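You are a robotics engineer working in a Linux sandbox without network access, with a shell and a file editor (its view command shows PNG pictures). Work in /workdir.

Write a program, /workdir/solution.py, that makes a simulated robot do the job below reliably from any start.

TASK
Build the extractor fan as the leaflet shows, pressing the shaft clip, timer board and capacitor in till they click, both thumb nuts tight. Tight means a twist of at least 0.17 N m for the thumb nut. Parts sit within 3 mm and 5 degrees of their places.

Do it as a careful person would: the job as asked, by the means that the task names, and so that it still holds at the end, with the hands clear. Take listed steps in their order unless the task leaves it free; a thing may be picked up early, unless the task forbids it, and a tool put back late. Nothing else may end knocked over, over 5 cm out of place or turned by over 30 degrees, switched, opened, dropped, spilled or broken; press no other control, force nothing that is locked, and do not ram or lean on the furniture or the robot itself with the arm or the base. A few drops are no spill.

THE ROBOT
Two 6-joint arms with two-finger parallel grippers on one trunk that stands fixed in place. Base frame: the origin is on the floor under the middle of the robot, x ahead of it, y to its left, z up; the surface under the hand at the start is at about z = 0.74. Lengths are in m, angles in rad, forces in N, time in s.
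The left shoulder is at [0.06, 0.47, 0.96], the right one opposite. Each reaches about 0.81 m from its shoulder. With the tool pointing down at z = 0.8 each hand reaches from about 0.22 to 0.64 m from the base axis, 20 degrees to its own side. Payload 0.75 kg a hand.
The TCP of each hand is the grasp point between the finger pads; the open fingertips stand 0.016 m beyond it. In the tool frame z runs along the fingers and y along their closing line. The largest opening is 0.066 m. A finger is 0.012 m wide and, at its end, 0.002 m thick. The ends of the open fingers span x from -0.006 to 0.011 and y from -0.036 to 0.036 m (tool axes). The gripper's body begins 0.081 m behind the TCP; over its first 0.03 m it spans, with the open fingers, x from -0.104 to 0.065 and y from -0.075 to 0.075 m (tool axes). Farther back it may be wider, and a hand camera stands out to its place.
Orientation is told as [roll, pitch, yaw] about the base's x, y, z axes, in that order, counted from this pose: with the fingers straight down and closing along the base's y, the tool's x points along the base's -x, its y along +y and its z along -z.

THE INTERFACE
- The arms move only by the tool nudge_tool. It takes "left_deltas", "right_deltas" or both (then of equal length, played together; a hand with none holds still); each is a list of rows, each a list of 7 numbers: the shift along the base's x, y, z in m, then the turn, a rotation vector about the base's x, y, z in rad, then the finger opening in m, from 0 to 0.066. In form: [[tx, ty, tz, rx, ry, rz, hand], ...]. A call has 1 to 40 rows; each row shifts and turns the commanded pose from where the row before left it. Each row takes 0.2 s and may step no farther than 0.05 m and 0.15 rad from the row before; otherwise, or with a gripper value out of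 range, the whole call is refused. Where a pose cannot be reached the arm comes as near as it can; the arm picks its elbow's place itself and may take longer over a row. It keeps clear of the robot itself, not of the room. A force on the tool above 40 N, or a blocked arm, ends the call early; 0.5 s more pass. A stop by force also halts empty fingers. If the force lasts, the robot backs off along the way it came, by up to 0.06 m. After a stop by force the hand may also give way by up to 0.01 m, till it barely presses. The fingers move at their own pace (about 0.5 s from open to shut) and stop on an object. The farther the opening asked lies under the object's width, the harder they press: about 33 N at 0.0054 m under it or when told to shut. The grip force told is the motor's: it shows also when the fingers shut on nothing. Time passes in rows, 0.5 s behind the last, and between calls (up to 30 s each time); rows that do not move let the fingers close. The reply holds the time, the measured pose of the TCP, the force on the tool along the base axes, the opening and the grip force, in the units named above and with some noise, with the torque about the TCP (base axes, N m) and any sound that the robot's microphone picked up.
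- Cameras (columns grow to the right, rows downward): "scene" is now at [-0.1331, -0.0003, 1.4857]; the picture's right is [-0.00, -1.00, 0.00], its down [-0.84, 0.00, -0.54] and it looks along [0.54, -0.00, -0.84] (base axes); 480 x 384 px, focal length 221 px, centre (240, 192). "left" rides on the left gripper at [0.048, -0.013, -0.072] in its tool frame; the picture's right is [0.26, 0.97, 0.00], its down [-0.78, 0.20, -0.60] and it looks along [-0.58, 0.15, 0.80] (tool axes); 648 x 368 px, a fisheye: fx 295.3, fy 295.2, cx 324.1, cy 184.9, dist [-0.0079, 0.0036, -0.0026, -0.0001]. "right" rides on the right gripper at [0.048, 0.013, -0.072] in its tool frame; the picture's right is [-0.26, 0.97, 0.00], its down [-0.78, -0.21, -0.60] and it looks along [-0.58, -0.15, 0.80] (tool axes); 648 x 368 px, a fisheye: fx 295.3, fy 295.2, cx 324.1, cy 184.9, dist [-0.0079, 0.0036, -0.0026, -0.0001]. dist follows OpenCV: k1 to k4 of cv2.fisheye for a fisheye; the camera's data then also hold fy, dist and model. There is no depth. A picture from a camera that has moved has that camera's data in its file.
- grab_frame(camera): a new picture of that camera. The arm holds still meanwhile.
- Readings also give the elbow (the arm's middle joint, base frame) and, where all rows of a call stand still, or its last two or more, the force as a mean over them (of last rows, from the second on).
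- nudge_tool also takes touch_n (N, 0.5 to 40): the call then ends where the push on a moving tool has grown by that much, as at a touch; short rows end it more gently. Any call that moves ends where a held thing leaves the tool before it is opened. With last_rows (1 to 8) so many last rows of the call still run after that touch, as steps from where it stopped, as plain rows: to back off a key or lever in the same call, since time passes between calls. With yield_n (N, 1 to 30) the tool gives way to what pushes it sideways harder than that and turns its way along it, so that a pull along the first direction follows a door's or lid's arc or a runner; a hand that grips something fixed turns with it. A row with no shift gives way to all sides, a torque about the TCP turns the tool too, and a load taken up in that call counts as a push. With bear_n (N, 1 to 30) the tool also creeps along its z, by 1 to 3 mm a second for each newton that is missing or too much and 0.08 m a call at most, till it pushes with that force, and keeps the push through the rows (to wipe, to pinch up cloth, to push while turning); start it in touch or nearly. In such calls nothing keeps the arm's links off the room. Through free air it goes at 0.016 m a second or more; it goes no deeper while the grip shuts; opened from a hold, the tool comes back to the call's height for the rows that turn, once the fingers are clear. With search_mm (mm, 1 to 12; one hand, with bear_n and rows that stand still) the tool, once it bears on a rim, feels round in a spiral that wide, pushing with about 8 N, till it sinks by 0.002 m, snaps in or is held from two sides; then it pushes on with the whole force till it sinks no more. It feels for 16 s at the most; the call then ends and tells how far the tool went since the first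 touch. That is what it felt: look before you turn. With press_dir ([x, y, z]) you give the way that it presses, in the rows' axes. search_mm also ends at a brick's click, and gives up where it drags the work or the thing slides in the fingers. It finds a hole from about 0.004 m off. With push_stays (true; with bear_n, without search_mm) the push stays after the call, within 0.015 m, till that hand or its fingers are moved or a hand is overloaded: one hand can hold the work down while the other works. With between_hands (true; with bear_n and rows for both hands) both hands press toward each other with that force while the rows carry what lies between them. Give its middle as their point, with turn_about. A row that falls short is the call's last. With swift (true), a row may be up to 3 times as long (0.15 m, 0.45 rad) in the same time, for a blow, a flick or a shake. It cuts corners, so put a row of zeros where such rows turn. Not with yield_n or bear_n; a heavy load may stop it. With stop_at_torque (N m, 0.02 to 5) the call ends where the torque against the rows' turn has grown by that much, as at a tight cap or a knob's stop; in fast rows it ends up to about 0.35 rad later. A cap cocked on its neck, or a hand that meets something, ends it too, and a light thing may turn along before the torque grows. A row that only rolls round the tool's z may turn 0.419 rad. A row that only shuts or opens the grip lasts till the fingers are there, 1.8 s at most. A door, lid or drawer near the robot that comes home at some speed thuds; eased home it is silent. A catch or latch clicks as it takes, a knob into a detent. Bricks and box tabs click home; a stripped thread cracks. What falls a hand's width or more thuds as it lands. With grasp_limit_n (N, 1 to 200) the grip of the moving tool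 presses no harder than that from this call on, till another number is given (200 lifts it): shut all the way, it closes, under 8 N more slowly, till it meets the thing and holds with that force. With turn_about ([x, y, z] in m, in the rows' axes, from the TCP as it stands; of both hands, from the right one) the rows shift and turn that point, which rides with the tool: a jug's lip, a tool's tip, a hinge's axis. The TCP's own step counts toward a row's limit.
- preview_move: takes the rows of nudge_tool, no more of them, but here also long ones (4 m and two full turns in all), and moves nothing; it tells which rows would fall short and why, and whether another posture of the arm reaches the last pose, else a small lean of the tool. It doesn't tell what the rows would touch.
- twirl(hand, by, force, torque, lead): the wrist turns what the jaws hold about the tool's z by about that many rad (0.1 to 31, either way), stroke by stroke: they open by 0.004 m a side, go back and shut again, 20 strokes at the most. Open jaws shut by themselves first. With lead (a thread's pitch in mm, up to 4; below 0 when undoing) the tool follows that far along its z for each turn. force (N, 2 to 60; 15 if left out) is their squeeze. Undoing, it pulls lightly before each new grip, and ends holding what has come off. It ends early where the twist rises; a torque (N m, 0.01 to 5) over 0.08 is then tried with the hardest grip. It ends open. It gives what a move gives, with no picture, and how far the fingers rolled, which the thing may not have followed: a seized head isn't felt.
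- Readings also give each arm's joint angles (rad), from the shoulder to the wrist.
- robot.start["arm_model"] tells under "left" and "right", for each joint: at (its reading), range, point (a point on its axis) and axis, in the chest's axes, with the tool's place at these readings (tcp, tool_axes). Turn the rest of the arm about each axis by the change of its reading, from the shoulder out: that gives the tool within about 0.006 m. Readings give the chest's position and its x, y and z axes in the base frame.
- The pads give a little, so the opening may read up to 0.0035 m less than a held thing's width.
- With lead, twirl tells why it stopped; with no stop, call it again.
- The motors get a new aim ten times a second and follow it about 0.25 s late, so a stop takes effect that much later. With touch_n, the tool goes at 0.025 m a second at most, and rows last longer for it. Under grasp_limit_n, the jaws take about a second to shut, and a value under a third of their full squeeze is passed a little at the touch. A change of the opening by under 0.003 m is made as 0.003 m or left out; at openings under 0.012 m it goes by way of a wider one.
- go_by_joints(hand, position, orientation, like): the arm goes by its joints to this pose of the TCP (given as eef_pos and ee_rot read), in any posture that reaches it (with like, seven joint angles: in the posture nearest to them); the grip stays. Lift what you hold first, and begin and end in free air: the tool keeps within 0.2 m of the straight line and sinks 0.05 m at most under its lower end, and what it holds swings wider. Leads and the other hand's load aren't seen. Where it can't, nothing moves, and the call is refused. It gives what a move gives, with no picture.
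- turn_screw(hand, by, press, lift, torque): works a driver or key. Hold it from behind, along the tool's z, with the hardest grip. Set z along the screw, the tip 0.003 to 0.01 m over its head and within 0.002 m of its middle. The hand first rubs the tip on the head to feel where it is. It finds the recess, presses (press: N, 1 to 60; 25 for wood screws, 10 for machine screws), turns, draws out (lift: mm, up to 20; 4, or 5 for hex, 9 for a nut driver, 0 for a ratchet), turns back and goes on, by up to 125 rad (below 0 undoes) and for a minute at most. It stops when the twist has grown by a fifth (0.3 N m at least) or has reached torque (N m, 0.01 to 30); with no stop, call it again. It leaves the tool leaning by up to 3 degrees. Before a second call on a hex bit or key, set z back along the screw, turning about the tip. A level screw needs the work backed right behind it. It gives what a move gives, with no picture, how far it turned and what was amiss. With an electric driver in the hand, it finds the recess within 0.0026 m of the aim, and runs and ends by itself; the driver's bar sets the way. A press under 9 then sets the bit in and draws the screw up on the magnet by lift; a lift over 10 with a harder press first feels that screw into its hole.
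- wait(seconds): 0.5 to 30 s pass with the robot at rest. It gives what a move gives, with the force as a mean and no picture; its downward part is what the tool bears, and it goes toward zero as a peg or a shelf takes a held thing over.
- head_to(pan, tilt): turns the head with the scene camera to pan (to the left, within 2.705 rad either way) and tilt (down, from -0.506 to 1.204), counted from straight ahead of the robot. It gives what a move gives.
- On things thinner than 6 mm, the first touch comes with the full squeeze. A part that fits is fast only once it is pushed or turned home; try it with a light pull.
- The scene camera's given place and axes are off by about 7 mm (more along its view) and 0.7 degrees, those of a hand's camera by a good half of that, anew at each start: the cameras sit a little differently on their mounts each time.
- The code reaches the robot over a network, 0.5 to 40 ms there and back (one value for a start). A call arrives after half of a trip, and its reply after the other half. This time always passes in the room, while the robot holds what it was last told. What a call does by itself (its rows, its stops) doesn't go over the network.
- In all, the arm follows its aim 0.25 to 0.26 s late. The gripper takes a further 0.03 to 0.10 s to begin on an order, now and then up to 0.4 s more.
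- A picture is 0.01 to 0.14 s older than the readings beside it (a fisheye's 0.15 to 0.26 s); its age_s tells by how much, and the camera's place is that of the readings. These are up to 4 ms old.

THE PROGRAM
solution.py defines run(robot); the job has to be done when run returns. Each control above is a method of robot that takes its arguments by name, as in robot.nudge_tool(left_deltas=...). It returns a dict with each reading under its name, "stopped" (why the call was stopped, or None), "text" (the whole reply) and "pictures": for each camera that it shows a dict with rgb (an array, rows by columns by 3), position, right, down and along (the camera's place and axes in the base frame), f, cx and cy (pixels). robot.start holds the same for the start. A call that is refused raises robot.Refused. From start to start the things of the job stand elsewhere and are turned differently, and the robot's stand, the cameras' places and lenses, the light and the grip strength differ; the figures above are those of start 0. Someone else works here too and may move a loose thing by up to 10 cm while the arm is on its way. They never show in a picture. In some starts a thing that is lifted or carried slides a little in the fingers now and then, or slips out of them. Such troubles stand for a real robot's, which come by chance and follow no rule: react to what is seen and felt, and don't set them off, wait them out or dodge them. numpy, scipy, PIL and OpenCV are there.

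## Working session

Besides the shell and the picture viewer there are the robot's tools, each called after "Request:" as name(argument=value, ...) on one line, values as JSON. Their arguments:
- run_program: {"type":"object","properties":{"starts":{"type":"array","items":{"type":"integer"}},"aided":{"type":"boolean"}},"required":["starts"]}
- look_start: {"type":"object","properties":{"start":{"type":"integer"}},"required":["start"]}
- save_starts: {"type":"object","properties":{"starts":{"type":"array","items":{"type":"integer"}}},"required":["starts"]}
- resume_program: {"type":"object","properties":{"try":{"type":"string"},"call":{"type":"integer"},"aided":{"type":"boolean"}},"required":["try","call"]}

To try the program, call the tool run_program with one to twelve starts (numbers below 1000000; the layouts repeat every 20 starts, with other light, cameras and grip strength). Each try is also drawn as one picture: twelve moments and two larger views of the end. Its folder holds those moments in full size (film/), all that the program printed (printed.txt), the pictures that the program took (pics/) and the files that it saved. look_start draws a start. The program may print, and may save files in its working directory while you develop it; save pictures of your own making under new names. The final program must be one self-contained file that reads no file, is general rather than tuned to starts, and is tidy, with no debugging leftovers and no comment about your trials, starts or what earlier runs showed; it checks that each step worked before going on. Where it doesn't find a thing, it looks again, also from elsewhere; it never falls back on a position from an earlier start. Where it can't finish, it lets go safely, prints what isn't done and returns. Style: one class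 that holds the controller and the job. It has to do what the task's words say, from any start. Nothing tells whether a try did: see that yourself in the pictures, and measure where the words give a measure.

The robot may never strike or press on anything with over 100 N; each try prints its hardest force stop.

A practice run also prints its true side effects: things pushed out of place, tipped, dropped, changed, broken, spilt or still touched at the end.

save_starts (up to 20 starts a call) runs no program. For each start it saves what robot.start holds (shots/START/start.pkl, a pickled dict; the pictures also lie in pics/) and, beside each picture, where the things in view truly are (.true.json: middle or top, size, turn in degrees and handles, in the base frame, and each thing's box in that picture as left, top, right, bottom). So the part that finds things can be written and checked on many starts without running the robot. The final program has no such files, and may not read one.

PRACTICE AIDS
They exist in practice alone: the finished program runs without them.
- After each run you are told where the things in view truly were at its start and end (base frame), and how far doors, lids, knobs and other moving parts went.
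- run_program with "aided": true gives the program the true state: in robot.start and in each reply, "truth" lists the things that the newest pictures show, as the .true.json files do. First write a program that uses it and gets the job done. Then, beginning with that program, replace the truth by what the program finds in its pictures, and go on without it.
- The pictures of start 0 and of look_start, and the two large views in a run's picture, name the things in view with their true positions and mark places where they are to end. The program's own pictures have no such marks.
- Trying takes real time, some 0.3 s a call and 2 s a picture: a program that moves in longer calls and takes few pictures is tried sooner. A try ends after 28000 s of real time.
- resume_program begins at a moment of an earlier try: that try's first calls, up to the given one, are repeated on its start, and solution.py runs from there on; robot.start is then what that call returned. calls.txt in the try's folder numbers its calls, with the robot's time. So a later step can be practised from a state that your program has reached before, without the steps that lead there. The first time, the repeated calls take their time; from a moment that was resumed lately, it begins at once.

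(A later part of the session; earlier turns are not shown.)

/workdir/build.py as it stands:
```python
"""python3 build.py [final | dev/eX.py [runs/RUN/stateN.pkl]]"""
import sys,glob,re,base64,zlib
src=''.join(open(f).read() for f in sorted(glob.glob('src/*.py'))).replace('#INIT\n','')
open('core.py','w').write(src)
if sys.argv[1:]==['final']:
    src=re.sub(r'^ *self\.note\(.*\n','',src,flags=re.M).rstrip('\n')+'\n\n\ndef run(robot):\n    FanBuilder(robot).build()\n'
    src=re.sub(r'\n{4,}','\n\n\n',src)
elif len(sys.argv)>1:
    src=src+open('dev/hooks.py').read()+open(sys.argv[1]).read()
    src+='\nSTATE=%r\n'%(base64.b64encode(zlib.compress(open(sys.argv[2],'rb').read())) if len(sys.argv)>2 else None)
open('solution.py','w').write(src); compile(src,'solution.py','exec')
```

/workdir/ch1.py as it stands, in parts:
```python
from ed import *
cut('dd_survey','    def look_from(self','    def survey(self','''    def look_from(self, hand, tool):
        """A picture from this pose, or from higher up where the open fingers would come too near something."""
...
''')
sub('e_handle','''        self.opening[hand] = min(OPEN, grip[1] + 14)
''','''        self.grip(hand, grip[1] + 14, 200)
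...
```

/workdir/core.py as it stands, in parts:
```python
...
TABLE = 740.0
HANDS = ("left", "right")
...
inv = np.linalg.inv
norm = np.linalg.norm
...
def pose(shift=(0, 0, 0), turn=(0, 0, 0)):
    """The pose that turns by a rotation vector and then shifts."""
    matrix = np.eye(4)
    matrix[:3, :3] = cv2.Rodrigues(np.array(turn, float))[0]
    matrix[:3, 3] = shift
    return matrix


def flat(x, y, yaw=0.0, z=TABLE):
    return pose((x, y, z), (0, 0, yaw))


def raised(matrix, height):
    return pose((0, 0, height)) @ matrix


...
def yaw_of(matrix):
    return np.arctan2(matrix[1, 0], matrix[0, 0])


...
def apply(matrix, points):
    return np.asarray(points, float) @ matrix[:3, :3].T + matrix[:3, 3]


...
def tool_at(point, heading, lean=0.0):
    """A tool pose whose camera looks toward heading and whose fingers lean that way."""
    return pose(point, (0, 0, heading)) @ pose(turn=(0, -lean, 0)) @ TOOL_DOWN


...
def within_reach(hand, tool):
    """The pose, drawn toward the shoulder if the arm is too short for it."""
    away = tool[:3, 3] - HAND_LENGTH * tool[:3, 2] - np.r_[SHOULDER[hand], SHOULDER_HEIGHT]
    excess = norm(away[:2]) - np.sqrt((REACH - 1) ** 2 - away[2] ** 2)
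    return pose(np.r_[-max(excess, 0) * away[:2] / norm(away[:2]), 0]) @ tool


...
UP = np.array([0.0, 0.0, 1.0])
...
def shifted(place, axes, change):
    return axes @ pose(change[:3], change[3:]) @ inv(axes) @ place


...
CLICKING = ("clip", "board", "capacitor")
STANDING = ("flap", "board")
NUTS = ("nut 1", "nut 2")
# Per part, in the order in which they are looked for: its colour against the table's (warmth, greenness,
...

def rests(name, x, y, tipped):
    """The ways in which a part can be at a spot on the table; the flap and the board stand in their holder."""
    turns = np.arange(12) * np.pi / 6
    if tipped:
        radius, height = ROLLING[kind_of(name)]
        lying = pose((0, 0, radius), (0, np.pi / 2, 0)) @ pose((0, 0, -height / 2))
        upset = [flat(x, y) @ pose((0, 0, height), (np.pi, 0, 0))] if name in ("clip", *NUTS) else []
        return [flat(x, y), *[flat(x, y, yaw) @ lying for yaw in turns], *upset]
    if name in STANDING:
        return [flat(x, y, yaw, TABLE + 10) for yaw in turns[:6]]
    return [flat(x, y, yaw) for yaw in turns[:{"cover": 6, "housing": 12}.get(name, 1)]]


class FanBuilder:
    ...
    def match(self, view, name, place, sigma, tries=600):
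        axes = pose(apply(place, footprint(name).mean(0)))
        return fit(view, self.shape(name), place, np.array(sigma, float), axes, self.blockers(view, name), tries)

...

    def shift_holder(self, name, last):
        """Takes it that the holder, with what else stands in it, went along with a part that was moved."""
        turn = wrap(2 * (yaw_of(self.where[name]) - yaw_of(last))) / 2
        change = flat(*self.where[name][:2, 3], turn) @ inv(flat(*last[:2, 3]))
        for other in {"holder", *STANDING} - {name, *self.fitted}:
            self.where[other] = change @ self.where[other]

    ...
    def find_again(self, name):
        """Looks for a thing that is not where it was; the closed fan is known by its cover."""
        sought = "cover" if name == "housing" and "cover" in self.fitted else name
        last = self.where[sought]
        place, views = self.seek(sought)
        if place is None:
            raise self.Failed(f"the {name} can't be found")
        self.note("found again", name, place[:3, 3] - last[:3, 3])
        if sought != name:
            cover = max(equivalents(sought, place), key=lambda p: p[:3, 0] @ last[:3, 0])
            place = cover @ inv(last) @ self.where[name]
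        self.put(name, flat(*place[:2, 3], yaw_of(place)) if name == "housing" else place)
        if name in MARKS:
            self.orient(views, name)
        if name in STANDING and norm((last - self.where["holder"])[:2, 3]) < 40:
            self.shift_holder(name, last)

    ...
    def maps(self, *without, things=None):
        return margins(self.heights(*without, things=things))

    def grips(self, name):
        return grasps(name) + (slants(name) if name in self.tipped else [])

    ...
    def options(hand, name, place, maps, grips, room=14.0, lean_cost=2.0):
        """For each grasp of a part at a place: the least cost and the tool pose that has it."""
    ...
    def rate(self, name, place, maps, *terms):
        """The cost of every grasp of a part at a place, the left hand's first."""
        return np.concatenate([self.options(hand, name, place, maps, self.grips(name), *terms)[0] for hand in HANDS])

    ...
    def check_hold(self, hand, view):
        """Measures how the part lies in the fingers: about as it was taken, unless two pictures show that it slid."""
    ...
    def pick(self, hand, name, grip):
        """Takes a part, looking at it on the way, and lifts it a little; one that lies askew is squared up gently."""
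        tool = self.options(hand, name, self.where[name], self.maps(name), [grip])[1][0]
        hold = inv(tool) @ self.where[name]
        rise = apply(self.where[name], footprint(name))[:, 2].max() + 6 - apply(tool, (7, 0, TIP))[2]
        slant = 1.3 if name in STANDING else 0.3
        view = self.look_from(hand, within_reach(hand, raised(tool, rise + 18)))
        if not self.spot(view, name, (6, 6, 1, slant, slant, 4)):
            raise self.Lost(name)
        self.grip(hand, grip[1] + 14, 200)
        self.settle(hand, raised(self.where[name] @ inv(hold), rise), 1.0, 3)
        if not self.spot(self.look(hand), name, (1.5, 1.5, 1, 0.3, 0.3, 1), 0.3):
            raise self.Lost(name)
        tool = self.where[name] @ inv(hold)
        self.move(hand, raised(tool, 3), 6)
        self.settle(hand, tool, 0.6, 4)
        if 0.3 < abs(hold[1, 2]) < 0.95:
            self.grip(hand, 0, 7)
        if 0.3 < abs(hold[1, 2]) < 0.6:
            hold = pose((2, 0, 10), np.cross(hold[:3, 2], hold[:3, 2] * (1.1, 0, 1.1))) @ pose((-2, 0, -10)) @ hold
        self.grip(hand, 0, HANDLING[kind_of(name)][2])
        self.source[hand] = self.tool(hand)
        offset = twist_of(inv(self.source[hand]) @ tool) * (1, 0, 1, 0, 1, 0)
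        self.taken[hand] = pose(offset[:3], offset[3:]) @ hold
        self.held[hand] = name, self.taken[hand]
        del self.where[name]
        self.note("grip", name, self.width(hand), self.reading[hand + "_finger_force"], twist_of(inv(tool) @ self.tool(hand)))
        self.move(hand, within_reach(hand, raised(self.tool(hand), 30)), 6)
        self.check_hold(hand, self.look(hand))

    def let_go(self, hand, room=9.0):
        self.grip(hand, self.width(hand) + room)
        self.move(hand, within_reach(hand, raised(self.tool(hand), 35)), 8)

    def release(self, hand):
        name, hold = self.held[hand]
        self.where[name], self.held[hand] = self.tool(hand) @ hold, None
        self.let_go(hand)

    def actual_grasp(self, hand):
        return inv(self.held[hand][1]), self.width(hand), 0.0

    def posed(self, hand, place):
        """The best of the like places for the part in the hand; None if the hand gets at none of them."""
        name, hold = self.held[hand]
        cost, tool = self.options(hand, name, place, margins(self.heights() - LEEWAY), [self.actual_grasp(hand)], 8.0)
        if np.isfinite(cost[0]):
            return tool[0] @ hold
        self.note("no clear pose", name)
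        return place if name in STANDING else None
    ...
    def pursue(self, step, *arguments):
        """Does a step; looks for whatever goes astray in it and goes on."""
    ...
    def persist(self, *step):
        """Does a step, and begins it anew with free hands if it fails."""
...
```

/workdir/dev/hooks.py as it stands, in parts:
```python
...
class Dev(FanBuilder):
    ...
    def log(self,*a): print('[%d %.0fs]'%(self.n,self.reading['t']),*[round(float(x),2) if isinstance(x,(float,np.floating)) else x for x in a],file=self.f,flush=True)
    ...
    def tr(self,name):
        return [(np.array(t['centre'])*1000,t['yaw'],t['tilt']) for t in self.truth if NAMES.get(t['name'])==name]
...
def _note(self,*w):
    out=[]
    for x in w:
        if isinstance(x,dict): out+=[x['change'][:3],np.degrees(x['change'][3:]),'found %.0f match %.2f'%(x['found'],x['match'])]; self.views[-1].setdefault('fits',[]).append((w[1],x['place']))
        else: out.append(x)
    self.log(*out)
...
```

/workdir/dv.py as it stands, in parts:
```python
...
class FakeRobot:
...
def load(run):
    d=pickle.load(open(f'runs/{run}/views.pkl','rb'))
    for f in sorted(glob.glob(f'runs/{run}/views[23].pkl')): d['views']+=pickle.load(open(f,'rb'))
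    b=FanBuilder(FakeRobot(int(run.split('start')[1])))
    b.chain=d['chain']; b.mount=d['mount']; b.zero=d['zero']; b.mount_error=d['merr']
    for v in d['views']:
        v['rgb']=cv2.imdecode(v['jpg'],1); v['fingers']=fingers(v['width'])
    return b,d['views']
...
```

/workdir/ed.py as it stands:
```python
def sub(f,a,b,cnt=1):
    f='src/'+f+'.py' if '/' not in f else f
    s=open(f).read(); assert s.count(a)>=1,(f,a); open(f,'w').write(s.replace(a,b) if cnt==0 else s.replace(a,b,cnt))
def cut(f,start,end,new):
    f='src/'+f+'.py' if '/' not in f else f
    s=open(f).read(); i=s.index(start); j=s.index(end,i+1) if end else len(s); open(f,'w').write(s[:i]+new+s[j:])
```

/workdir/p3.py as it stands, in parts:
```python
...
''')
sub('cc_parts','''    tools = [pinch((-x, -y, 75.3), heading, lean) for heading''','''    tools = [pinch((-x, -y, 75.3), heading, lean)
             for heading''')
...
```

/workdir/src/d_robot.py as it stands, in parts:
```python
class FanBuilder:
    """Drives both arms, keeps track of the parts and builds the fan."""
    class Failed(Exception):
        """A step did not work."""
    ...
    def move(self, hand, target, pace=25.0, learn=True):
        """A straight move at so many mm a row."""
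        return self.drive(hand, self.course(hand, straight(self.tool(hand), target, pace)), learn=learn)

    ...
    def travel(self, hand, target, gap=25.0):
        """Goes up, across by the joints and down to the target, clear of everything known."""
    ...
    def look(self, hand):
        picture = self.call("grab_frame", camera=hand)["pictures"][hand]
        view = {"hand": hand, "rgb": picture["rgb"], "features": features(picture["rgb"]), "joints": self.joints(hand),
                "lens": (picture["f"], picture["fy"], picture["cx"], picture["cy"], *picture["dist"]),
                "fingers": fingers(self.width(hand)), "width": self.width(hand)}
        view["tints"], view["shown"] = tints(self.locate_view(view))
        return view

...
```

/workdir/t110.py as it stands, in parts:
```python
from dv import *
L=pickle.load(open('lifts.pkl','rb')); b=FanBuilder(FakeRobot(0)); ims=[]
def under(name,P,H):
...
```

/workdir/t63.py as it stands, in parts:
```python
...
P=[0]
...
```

View /workdir/pics/m.png

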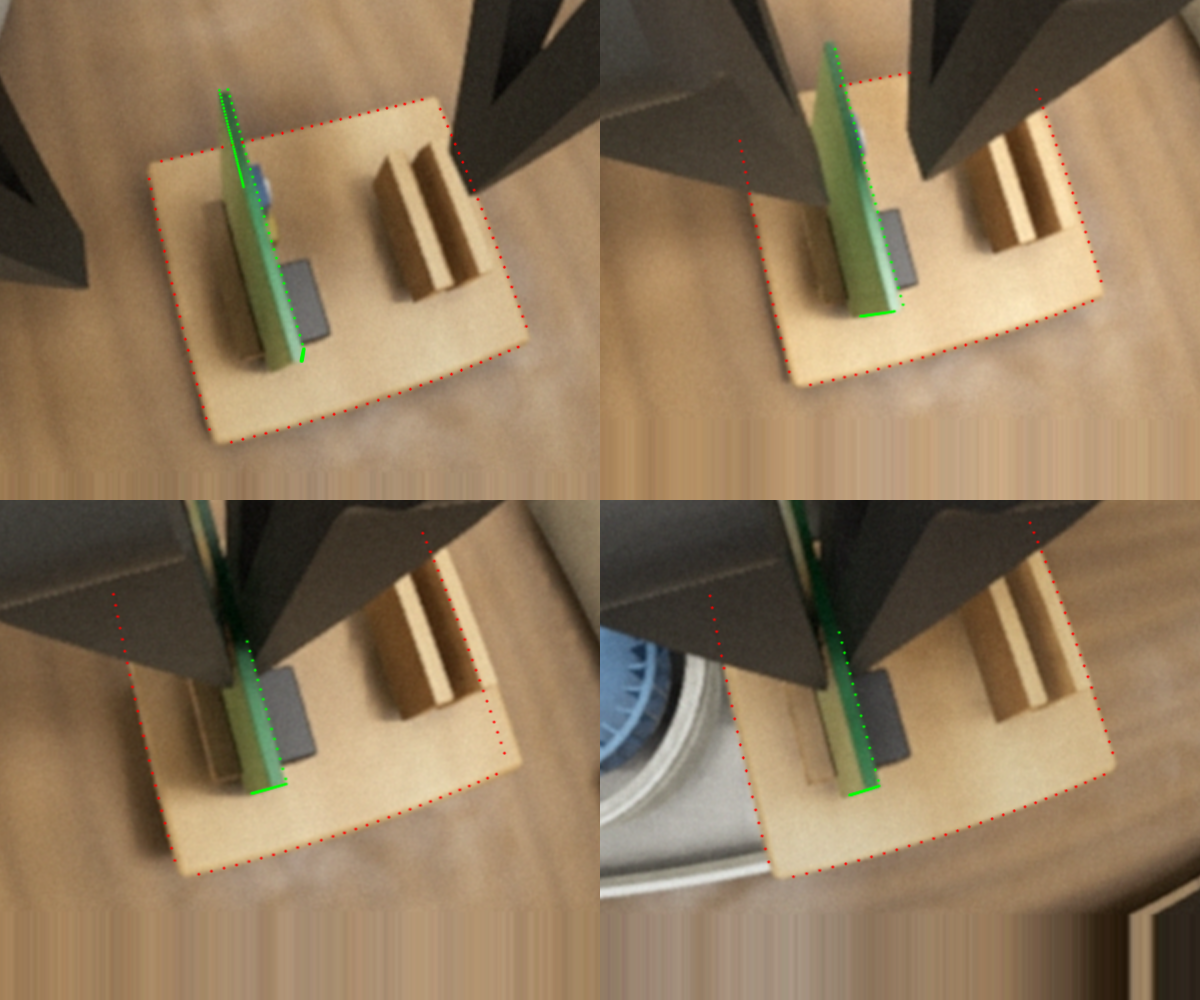

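```bash
cd /workdir; cat > t112.py <<'E'
from dv import *
L=pickle.load(open('lifts.pkl','rb')); R={'flap':[],'board':[]}
for run,name,vs in L:
    H=vs[2]['where']['holder']; P0=dict(vs[0]['fits'])[name]; P=dict(vs[1]['fits'])[name]; d=(H-P)[:2,3]
    if norm(d)>40: continue
    d/=norm(d); tr=lambda v,n:[t for t in v['truth'] if n in t['name']]
    t0=tr(vs[0],name); h0,h1=tr(vs[1],'holder'),tr(vs[2],'holder')
    R[name].append((np.degrees(P0[:2,2]@d),np.degrees(P[:2,2]@d),t0[0]['tilt'] if t0 else np.nan,norm(np.subtract(h0[0]['centre'],h1[0]['centre']))*1000 if h0 and h1 else np.nan,h1[0]['yaw']-h0[0]['yaw'] if h0 and h1 else np.nan))
for n in R:
    r=np.array(R[n]); r=r[np.argsort(r[:,1])]; print(n,'lean toward centre (1st fit, used), true tilt, holder shift, turn'); print(r.T.round(1))
for n in (486,491,499):
    j=json.load(open(f'runs/062_start2009/pics/{n}_right.json')); C=np.eye(4); C[:3,:3]=np.transpose([j[k] for k in('right','down','along')]); T=C@inv(FanBuilder(FakeRobot(9)).mount['right']); print(n,T[:3,1],np.degrees(T[2,1]))
E
python3 t112.py
```

```text
flap lean toward centre (1st fit, used), true tilt, holder shift, turn
[[-0.8 -0.8 -0.7 -0.7 -0.5 -0.5 -0.5 -0.4 -0.6 -0.5 -0.4 -0.4 -0.3 -0.3 -0.5 -0.3 -0.3 -0.2 -0.2 -0.1 -0.1 -0.1  0.1 -0.   0.   0.1  0.1  0.2  0.2  0.3  0.2  0.4  0.5  0.6]
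 [-0.9 -0.8 -0.7 -0.6 -0.6 -0.6 -0.5 -0.5 -0.5 -0.5 -0.4 -0.4 -0.4 -0.3 -0.3 -0.3 -0.3 -0.3 -0.2 -0.1 -0.1 -0.1 -0.1 -0.   0.   0.   0.1  0.1  0.2  0.2  0.2  0.3  0.5  0.6]
 [ 0.   0.   0.   0.   0.   0.   0.   0.   0.   0.   0.   0.   0.   0.   0.   0.   0.   0.   0.   0.   0.   0.   0.   0.   0.   0.   0.   0.   0.   0.   0.   0.   0.   0. ]
 [ 0.   1.   1.4  2.   1.   1.4  0.   3.   0.   0.   0.   0.   0.   3.   0.   0.   1.   1.   0.   0.   3.2  1.4  1.   1.   2.   0.   0.   5.   1.4  0.   1.   1.   1.   1.4]
 [ 0.   0.   0.   1.   0.   0.   0.   0.  -1.   0.  -1.   0.   0.   0.   0.   0.   1.   1.   0.   0.  -1.   1.   0.   0.  -1.   0.   0.   0.   1.   0.  -1.   0.   1.   0. ]]
board lean toward centre (1st fit, used), true tilt, holder shift, turn
[[ 0.2  0.5  0.6  0.8  0.9  0.9  0.9  1.   1.1  1.2  1.3  1.5  1.5  1.5  1.7  1.8  1.8  1.8  1.9  2.   2.   2.1  2.3  2.1  2.3  2.3  2.4  2.5  2.6  2.9  3.   2.9  3.3]
 [ 0.2  0.5  0.6  0.8  0.9  0.9  1.   1.   1.1  1.3  1.3  1.5  1.5  1.6  1.7  1.8  1.9  1.9  2.   2.1  2.1  2.1  2.3  2.3  2.4  2.4  2.5  2.7  2.7  2.9  3.   3.   3.3]
 [ 3.   2.   3.   3.   3.   3.   2.   2.   3.   3.   3.   3.   3.   2.   3.   2.   3.   3.   2.   3.   3.   3.   3.   3.   3.   3.   3.   3.   3.   3.   3.   3.   3. ]
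 [ 3.   3.2  3.2  2.   2.   0.   3.6  1.4  1.   3.2  2.2  3.2  1.   1.   3.2  1.   2.   0.   0.   2.   0.   2.   1.4  1.   0.   1.   1.   2.   4.   2.   2.2  1.4  2. ]
 [-1.   0.   0.   0.  -1.  -1.   0.   0.   0.   0.   0.   0.   0.  -1.  -1.  -1.   0.   0.   1.   0.   0.   0.   0.   0.   0.   0.   0.   0.   0.  -1.  -1.   0.   0. ]]
486 [ 0.99 -0.14 -0.03] -1.5590224293817823
491 [ 0.99 -0.11 -0.08] -4.869139448324197
499 [ 0.99 -0.1  -0.08] -4.709348160066163
```

```bash
cd /workdir; cat > ch2.py <<'E'
from ed import *
sub('cc_parts','''STANDING = ("flap", "board")
''','''# The parts that stand in the holder, and by how much they lean in its slots (rad).
STANDING = {"flap": 0.0, "board": 0.035}
''')
sub('cc_parts','''def rests(name, x, y, tipped):''','''def slotted(name, place):
    """How a part stands in the holder at about this place."""
    return flat(*place[:2, 3], yaw_of(place), TABLE + 10) @ pose(turn=(0, STANDING[name], 0))


def rests(name, x, y, tipped):''')
sub('dd_survey','''    def shift_holder(self, name, last):''','''    def in_holder(self, name, place):
        return name in STANDING and norm((place - self.where["holder"])[:2, 3]) < 40

    def shift_holder(self, name, last):''')
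sub('dd_survey','''        if name in STANDING and norm((last - self.where["holder"])[:2, 3]) < 40:
            self.shift''','''        if self.in_holder(name, last):
            self.shift''')
sub('e_handle','''        tool = self.options(hand, name, self.where[name], self.maps(name), [grip])[1][0]
        hold = inv(tool) @ self.where[name]
''','''        in_holder = self.in_holder(name, self.where[name])
        if in_holder:
            self.where[name] = slotted(name, self.where[name])
        tool = self.options(hand, name, self.where[name], self.maps(name), [grip])[1][0]
        hold = inv(tool) @ self.where[name]
''')
sub('e_handle','slant = 1.3 if name in STANDING else 0.3','slant = 1.3 if name in STANDING and not in_holder else 0.3')
sub('e_handle','''        del self.where[name]
        self.note("grip"''','''        place = self.where.pop(name)
        self.note("grip"''')
sub('e_handle','''        self.move(hand, within_reach(hand, raised(self.tool(hand), 30)), 6)
        self.check_hold(hand, self.look(hand))
''','''        self.move(hand, within_reach(hand, raised(self.tool(hand), 30)), 6)
        if in_holder:
            self.shed_holder(hand, name, place)
        self.check_hold(hand, self.look(hand))

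    def shed_holder(self, hand, name, place):
        """Sees that the holder stayed behind; else sets it down, leans the part toward its middle and lifts anew."""
        along = yaw_of(place) + (0 if name == "flap" else np.pi / 2)
        holder = min((flat(*place[:2, 3], along + turn) @ pose((0, 23.5, 0)) for turn in (0, np.pi)),
                     key=lambda each: norm((each - self.where["holder"])[:2, 3]))
        for lean in (0.05, 0.08, 0.11, 0.14):
            view = self.look(hand)
            lying, hanging = (self.match(view, "holder", each, (4, 4, 1.5, 2.5, 2, 3), 3000)
                              for each in (holder, view["tool"] @ inv(self.source[hand]) @ holder))
            self.note("shed", "holder", lying, hanging)
            if hanging["match"] < max(lying["match"], 0.55):
                return
            tool = shifted(self.source[hand], pose(place[:3, 3]), np.r_[0, 0, 0, -lean * holder[:3, 0]])
            self.move(hand, raised(tool, 1), 4, learn=False)
            self.move(hand, within_reach(hand, raised(tool, 30)), 4)
        raise self.Failed(f"the {name} does not come out of the holder")
''')
E
PYTHONPATH=. python3 ch2.py; grep -n "STANDING" src/*.py | cut -c1-170
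cat > dev/e80.py <<'E'
def experiment(b):
    """takes flap and board with the hand leaning away from the holder's middle"""
    b.persist(b.find_parts)
    orig=slotted; G=globals(); shed=b.shed_holder
    def note(*w):
        _note(b,*w)
        if w[0]=='shed': b.log('   TRUE holder',b.tr('holder'))
    b.note=note
    def take(name,lean):
        def wrong(n,place):
            P=orig(n,place)
            if lean is None: return P
            P=flat(*P[:2,3],yaw_of(P),TABLE+10); nrm=P[:3,1 if n=='flap' else 0]; d=nrm*np.sign(nrm@(b.where['holder']-P)[:3,3])
            return shifted(P,pose(apply(P,(0,0,45))),np.r_[0,0,0,np.radians(lean)*np.cross(UP,d)])
        G['slotted']=wrong; b.log('===== take',name,lean)
        c=b.rate(name,b.where[name],b.maps(name)); side,g=divmod(c.argmin(),len(b.grips(name)))
        try: b.pick(HANDS[side],name,b.grips(name)[g])
        finally: G['slotted']=orig
        b.log('   after',b.tr('holder'),b.tr(name)); return HANDS[side]
    def back(hand,name):
        b.travel(hand,tool_at((330,-420,800 if name=='flap' else 800),0)); b.release(hand)
    k=int(b.robot.start['truth'][0]['centre'][0]*1000)%3
    back(b.pursue(take,'flap',(-4,-6,None)[k]),'flap'); b.where.pop('flap'); b.fitted.append('flap')
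    b.pursue(take,'board',(-3.5,-5,-4)[k])
E
python3 build.py dev/e80.py
```

```text
src/cc_parts.py:22:STANDING = {"flap": 0.0, "board": 0.035}
src/cc_parts.py:89:    if kind in STANDING:
src/cc_parts.py:147:    return flat(*place[:2, 3], yaw_of(place), TABLE + 10) @ pose(turn=(0, STANDING[name], 0))
src/cc_parts.py:158:    if name in STANDING:
src/dd_survey.py:50:        unknown = {name, "holder"} | (set(STANDING) if name in STANDING else set())
src/dd_survey.py:196:        return name in STANDING and norm((place - self.where["holder"])[:2, 3]) < 40
src/dd_survey.py:202:        for other in {"holder", *STANDING} - {name, *self.fitted}:
src/de_plan.py:17:        if name in STANDING:
src/de_plan.py:121:        return direct if name in STANDING else np.minimum(direct, best + min(picks.min(), 9) + 2 * RELAY_COST)
src/de_plan.py:145:            total += min((pick + seat).min(), np.inf if name in STANDING else pick.min() + seat.min() + 2 * RELAY_COST)
src/de_plan.py:160:            costs += self.crowded(name, stands) * (1e3 if name in (*STANDING, "holder") else 2 * RELAY_COST)
src/de_plan.py:162:        for name in (*STANDING, *NUTS, "housing", "cover", "motor", "capacitor", "filter"):
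src/e_handle.py:131:        slant = 1.3 if name in STANDING and not in_holder else 0.3
src/e_handle.py:194:        return place if name in STANDING else None
src/e_handle.py:228:            if other not in (name, "housing", "holder", *STANDING, *self.fitted) \
```

Request:
run_program(starts=[2009,1000,1003,1004,1005,1008], aided=true)

```text
start 2009: the program ran to its end; ended at 274 s after 120 calls; force stops 0; side effects: wf board is still touched; picture: runs/063_start2009/film.png
truly, at the start (base frame, m): fan housing middle [0.549, 0.06, 0.782], turned -93.0 degrees; draught flap middle [0.492, -0.111, 0.781], turned -97.0 degrees; rubber motor mount middle [0.377, 0.158, 0.748], turned -21.0 degrees; fan motor middle [0.346, 0.273, 0.763], turned 63.0 degrees; blue impeller middle [0.332, 0.399, 0.75], turned -13.0 degrees; grey inlet ring middle [0.6, 0.423, 0.747], turned 115.0 degrees; round lint filter middle [0.37, -0.05, 0.747], turned 127.0 degrees; grille cover middle [0.701, -0.212, 0.76], turned 156.0 degrees; red shaft clip middle [0.536, 0.279, 0.746], turned -71.0 degrees; timer board middle [0.533, -0.116, 0.779], turned 173.0 degrees; capacitor middle [0.521, -0.339, 0.752], turned -31.0 degrees; thumb nut middle [0.348, 0.068, 0.747], turned 84.0 degrees; thumb nut middle [0.432, 0.357, 0.747], turned 178.0 degrees; small slotted holder middle [0.514, -0.114, 0.756], turned -97.0 degrees
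truly, at the end (base frame, m): fan housing middle [0.549, 0.06, 0.782], turned -93.0 degrees; draught flap middle [0.32, -0.421, 0.771], turned 179.0 degrees; rubber motor mount middle [0.377, 0.158, 0.748], turned -21.0 degrees; blue impeller middle [0.332, 0.399, 0.75], turned -13.0 degrees; grey inlet ring middle [0.6, 0.423, 0.747], turned 115.0 degrees; round lint filter middle [0.37, -0.05, 0.747], turned 127.0 degrees; grille cover middle [0.701, -0.212, 0.76], turned 156.0 degrees; timer board middle [0.529, -0.12, 0.809], turned 175.0 degrees; capacitor middle [0.521, -0.339, 0.752], turned -31.0 degrees; thumb nut middle [0.348, 0.068, 0.747], turned 84.0 degrees; small slotted holder middle [0.508, -0.115, 0.756], turned -95.0 degrees

start 1000: the program ran to its end; ended at 306 s after 134 calls; force stops 0; side effects: none; picture: runs/063_start1000/film.png
truly, at the start (base frame, m): fan housing middle [0.628, 0.126, 0.782], turned 81.0 degrees; draught flap middle [0.514, -0.051, 0.781], turned -96.0 degrees; rubber motor mount middle [0.423, 0.221, 0.748], turned -94.0 degrees; fan motor middle [0.38, 0.08, 0.763], turned 76.0 degrees; blue impeller middle [0.449, 0.456, 0.75], turned -55.0 degrees; grey inlet ring middle [0.617, 0.58, 0.747], turned -163.0 degrees; round lint filter middle [0.344, -0.171, 0.747], turned 98.0 degrees; grille cover middle [0.612, -0.231, 0.76], turned -12.0 degrees; red shaft clip middle [0.434, 0.374, 0.746], turned -164.0 degrees; timer board middle [0.555, -0.055, 0.779], turned 174.0 degrees; capacitor middle [0.43, -0.06, 0.752], turned 105.0 degrees; thumb nut middle [0.507, 0.338, 0.747], turned -108.0 degrees; thumb nut middle [0.453, 0.126, 0.747], turned 91.0 degrees; small slotted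 holder middle [0.536, -0.053, 0.756], turned -96.0 degrees
truly, at the end (base frame, m): fan housing middle [0.628, 0.126, 0.782], turned 81.0 degrees; draught flap middle [0.514, -0.051, 0.781], turned -96.0 degrees; rubber motor mount middle [0.423, 0.221, 0.748], turned -94.0 degrees; fan motor middle [0.38, 0.08, 0.763], turned 76.0 degrees; blue impeller middle [0.449, 0.456, 0.75], turned -55.0 degrees; grey inlet ring middle [0.617, 0.58, 0.747], turned -163.0 degrees; round lint filter middle [0.344, -0.171, 0.747], turned 98.0 degrees; grille cover middle [0.612, -0.231, 0.76], turned -12.0 degrees; timer board middle [0.555, -0.055, 0.779], turned 174.0 degrees; capacitor middle [0.43, -0.06, 0.752], turned 105.0 degrees; thumb nut middle [0.507, 0.338, 0.747], turned -108.0 degrees; thumb nut middle [0.453, 0.126, 0.747], turned 91.0 degrees; small slotted holder middle [0.536, -0.053, 0.756], turned -96.0 degrees
EXC ent
    back(b.pursue(take,'flap',(-4,-6,None)[k]),'flap'); b.where.pop('flap'); b.fitted.append('flap')
         ~~~~~~~~^^^^^^^^^^^^^^^^^^^^^^^^^^^^^
  File "solution.py", line 2043, in pursue
    raise self.Failed("things keep going astray")
<run_path>.FanBuilder.Failed: things keep going astray

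start 1003: the program ran to its end; ended at 249 s after 116 calls; force stops 0; side effects: none; picture: runs/063_start1003/film.png
truly, at the start (base frame, m): fan housing middle [0.544, 0.019, 0.782], turned 1.0 degrees; draught flap middle [0.443, -0.133, 0.781], turned -110.0 degrees; rubber motor mount middle [0.649, 0.166, 0.748], turned 73.0 degrees; fan motor middle [0.428, 0.225, 0.763], turned -176.0 degrees; blue impeller middle [0.475, 0.511, 0.75], turned 50.0 degrees; grey inlet ring middle [0.708, 0.339, 0.747], turned -125.0 degrees; round lint filter middle [0.271, -0.177, 0.747], turned -128.0 degrees; grille cover middle [0.558, -0.356, 0.76], turned -76.0 degrees; red shaft clip middle [0.312, 0.255, 0.746], turned -174.0 degrees; timer board middle [0.483, -0.147, 0.779], turned 160.0 degrees; capacitor middle [0.312, -0.318, 0.752], turned -105.0 degrees; thumb nut middle [0.49, 0.174, 0.747], turned 31.0 degrees; thumb nut middle [0.546, 0.326, 0.747], turned -94.0 degrees; small slotted holder middle [0.465, -0.14, 0.756], turned -110.0 degrees
truly, at the end (base frame, m): fan housing middle [0.544, 0.019, 0.782], turned 1.0 degrees; draught flap middle [0.443, -0.133, 0.781], turned -110.0 degrees; rubber motor mount middle [0.649, 0.166, 0.748], turned 73.0 degrees; fan motor middle [0.428, 0.225, 0.763], turned -176.0 degrees; blue impeller middle [0.475, 0.511, 0.75], turned 50.0 degrees; grey inlet ring middle [0.708, 0.339, 0.747], turned -125.0 degrees; round lint filter middle [0.271, -0.177, 0.747], turned -128.0 degrees; grille cover middle [0.558, -0.356, 0.76], turned -76.0 degrees; timer board middle [0.483, -0.147, 0.779], turned 160.0 degrees; capacitor middle [0.312, -0.318, 0.752], turned -105.0 degrees;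 thumb nut middle [0.49, 0.174, 0.747], turned 31.0 degrees; small slotted holder middle [0.465, -0.14, 0.756], turned -110.0 degrees
EXC ent
    back(b.pursue(take,'flap',(-4,-6,None)[k]),'flap'); b.where.pop('flap'); b.fitted.append('flap')
         ~~~~~~~~^^^^^^^^^^^^^^^^^^^^^^^^^^^^^
  File "solution.py", line 2043, in pursue
    raise self.Failed("things keep going astray")
<run_path>.FanBuilder.Failed: things keep going astray

start 1004: the program ran to its end; ended at 227 s after 103 calls; force stops 0; side effects: wf board is still touched; picture: runs/063_start1004/film.png
truly, at the start (base frame, m): fan housing middle [0.468, 0.135, 0.782], turned -99.0 degrees; draught flap middle [0.444, -0.092, 0.781], turned -80.0 degrees; rubber motor mount middle [0.561, 0.4, 0.748], turned -88.0 degrees; fan motor middle [0.444, 0.346, 0.763], turned -174.0 degrees; blue impeller middle [0.36, 0.479, 0.75], turned -27.0 degrees; grey inlet ring middle [0.67, 0.18, 0.747], turned -167.0 degrees; round lint filter middle [0.367, -0.24, 0.747], turned -122.0 degrees; grille cover middle [0.636, -0.203, 0.76], turned 81.0 degrees; red shaft clip middle [0.602, 0.072, 0.746], turned -177.0 degrees; timer board middle [0.485, -0.085, 0.779], turned -170.0 degrees; capacitor middle [0.621, -0.04, 0.752], turned 25.0 degrees; thumb nut middle [0.484, 0.0, 0.747], turned -145.0 degrees; thumb nut middle [0.47, 0.433, 0.747], turned 31.0 degrees; small slotted holder middle [0.466, -0.088, 0.756], turned -80.0 degrees
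truly, at the end (base frame, m): fan housing middle [0.468, 0.135, 0.782], turned -99.0 degrees; draught flap middle [0.325, -0.421, 0.771], turned 180.0 degrees; rubber motor mount middle [0.561, 0.4, 0.748], turned -88.0 degrees; fan motor middle [0.444, 0.346, 0.763], turned -174.0 degrees; blue impeller middle [0.36, 0.479, 0.75], turned -27.0 degrees; grey inlet ring middle [0.67, 0.18, 0.747], turned -167.0 degrees; round lint filter middle [0.367, -0.24, 0.747], turned -122.0 degrees; grille cover middle [0.636, -0.203, 0.76], turned 81.0 degrees; red shaft clip middle [0.602, 0.072, 0.746], turned -177.0 degrees; timer board middle [0.486, -0.085, 0.836], turned -168.0 degrees; capacitor middle [0.621, -0.04, 0.752], turned 25.0 degrees; thumb nut middle [0.484, 0.0, 0.747], turned -145.0 degrees; thumb nut middle [0.47, 0.433, 0.747], turned 31.0 degrees; small slotted holder middle [0.465, -0.093, 0.756], turned -78.0 degrees; leaflet middle [0.856, 0.119, 0.873], turned -93.0 degrees

start 1005: the program ran to its end; ended at 273 s after 122 calls; force stops 0; side effects: none; picture: runs/063_start1005/film.png
truly, at the start (base frame, m): fan housing middle [0.514, 0.131, 0.782], turned -83.0 degrees; draught flap middle [0.402, -0.097, 0.781], turned -110.0 degrees; rubber motor mount middle [0.67, 0.155, 0.748], turned 138.0 degrees; fan motor middle [0.421, 0.298, 0.763], turned -83.0 degrees; blue impeller middle [0.362, 0.473, 0.75], turned -32.0 degrees; grey inlet ring middle [0.691, 0.418, 0.747], turned 93.0 degrees; round lint filter middle [0.304, -0.238, 0.747], turned -105.0 degrees; grille cover middle [0.621, -0.087, 0.76], turned 95.0 degrees; red shaft clip middle [0.385, 0.099, 0.746], turned -160.0 degrees; timer board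 middle [0.441, -0.112, 0.779], turned 160.0 degrees; capacitor middle [0.44, -0.306, 0.752], turned 49.0 degrees; thumb nut middle [0.453, -0.012, 0.747], turned -68.0 degrees; thumb nut middle [0.672, 0.222, 0.747], turned -43.0 degrees; small slotted holder middle [0.424, -0.105, 0.756], turned -110.0 degrees
truly, at the end (base frame, m): fan housing middle [0.514, 0.131, 0.782], turned -83.0 degrees; draught flap middle [0.402, -0.097, 0.781], turned -110.0 degrees; rubber motor mount middle [0.67, 0.155, 0.748], turned 138.0 degrees; fan motor middle [0.421, 0.298, 0.763], turned -83.0 degrees; blue impeller middle [0.362, 0.473, 0.75], turned -32.0 degrees; grey inlet ring middle [0.691, 0.418, 0.747], turned 93.0 degrees; round lint filter middle [0.304, -0.238, 0.747], turned -105.0 degrees; grille cover middle [0.621, -0.087, 0.76], turned 95.0 degrees; red shaft clip middle [0.385, 0.099, 0.746], turned -160.0 degrees; timer board middle [0.441, -0.112, 0.779], turned 160.0 degrees; capacitor middle [0.44, -0.306, 0.752], turned 49.0 degrees; thumb nut middle [0.453, -0.012, 0.747], turned -68.0 degrees; thumb nut middle [0.672, 0.222, 0.747], turned -43.0 degrees; small slotted holder middle [0.424, -0.105, 0.756], turned -110.0 degrees
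EXC ent
    back(b.pursue(take,'flap',(-4,-6,None)[k]),'flap'); b.where.pop('flap'); b.fitted.append('flap')
         ~~~~~~~~^^^^^^^^^^^^^^^^^^^^^^^^^^^^^
  File "solution.py", line 2043, in pursue
    raise self.Failed("things keep going astray")
<run_path>.FanBuilder.Failed: things keep going astray

start 1008: the program ran to its end; ended at 312 s after 134 calls; force stops 0; side effects: none; picture: runs/063_start1008/film.png
truly, at the start (base frame, m): fan housing middle [0.401, 0.252, 0.782], turned -180.0 degrees; draught flap middle [0.321, 0.003, 0.781], turned -76.0 degrees; rubber motor mount middle [0.56, -0.009, 0.748], turned -149.0 degrees; fan motor middle [0.593, 0.333, 0.763], turned -105.0 degrees; blue impeller middle [0.342, 0.457, 0.75], turned 92.0 degrees; grey inlet ring middle [0.67, 0.49, 0.747], turned -176.0 degrees; round lint filter middle [0.361, -0.195, 0.747], turned -109.0 degrees; grille cover middle [0.608, -0.191, 0.76], turned -80.0 degrees; timer board middle [0.361, 0.013, 0.779], turned -166.0 degrees; capacitor middle [0.46, -0.103, 0.752], turned -54.0 degrees; thumb nut middle [0.443, 0.121, 0.747], turned 45.0 degrees; small slotted holder middle [0.343, 0.008, 0.756], turned -76.0 degrees
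truly, at the end (base frame, m): fan housing middle [0.401, 0.252, 0.782], turned -180.0 degrees; draught flap middle [0.355, -0.092, 0.741], turned 94.0 degrees; rubber motor mount middle [0.56, -0.009, 0.748], turned -149.0 degrees; fan motor middle [0.593, 0.333, 0.763], turned -105.0 degrees; blue impeller middle [0.342, 0.457, 0.75], turned 92.0 degrees; grey inlet ring middle [0.67, 0.49, 0.747], turned -176.0 degrees; round lint filter middle [0.361, -0.195, 0.747], turned -109.0 degrees; grille cover middle [0.608, -0.191, 0.76], turned -80.0 degrees; timer board middle [0.36, 0.013, 0.779], turned -166.0 degrees; capacitor middle [0.46, -0.103, 0.752], turned -54.0 degrees; thumb nut middle [0.443, 0.121, 0.747], turned 45.0 degrees; thumb nut middle [0.603, 0.129, 0.747], turned 127.0 degrees; small slotted holder middle [0.342, 0.008, 0.756], turned -76.0 degrees
EXC  self.travel(hand, within_reach(hand, raised(tool, max(16 - room, 0))))
    ~~~~~~~~~~~^^^^^^^^^^^^^^^^^^^^^^^^^^^^^^^^^^^^^^^^^^^^^^^^^^^^^^^^^^^
  File "solution.py", line 967, in travel
    raise self.Failed("the arm did not get through")
<run_path>.FanBuilder.Failed: the arm did not get through
```

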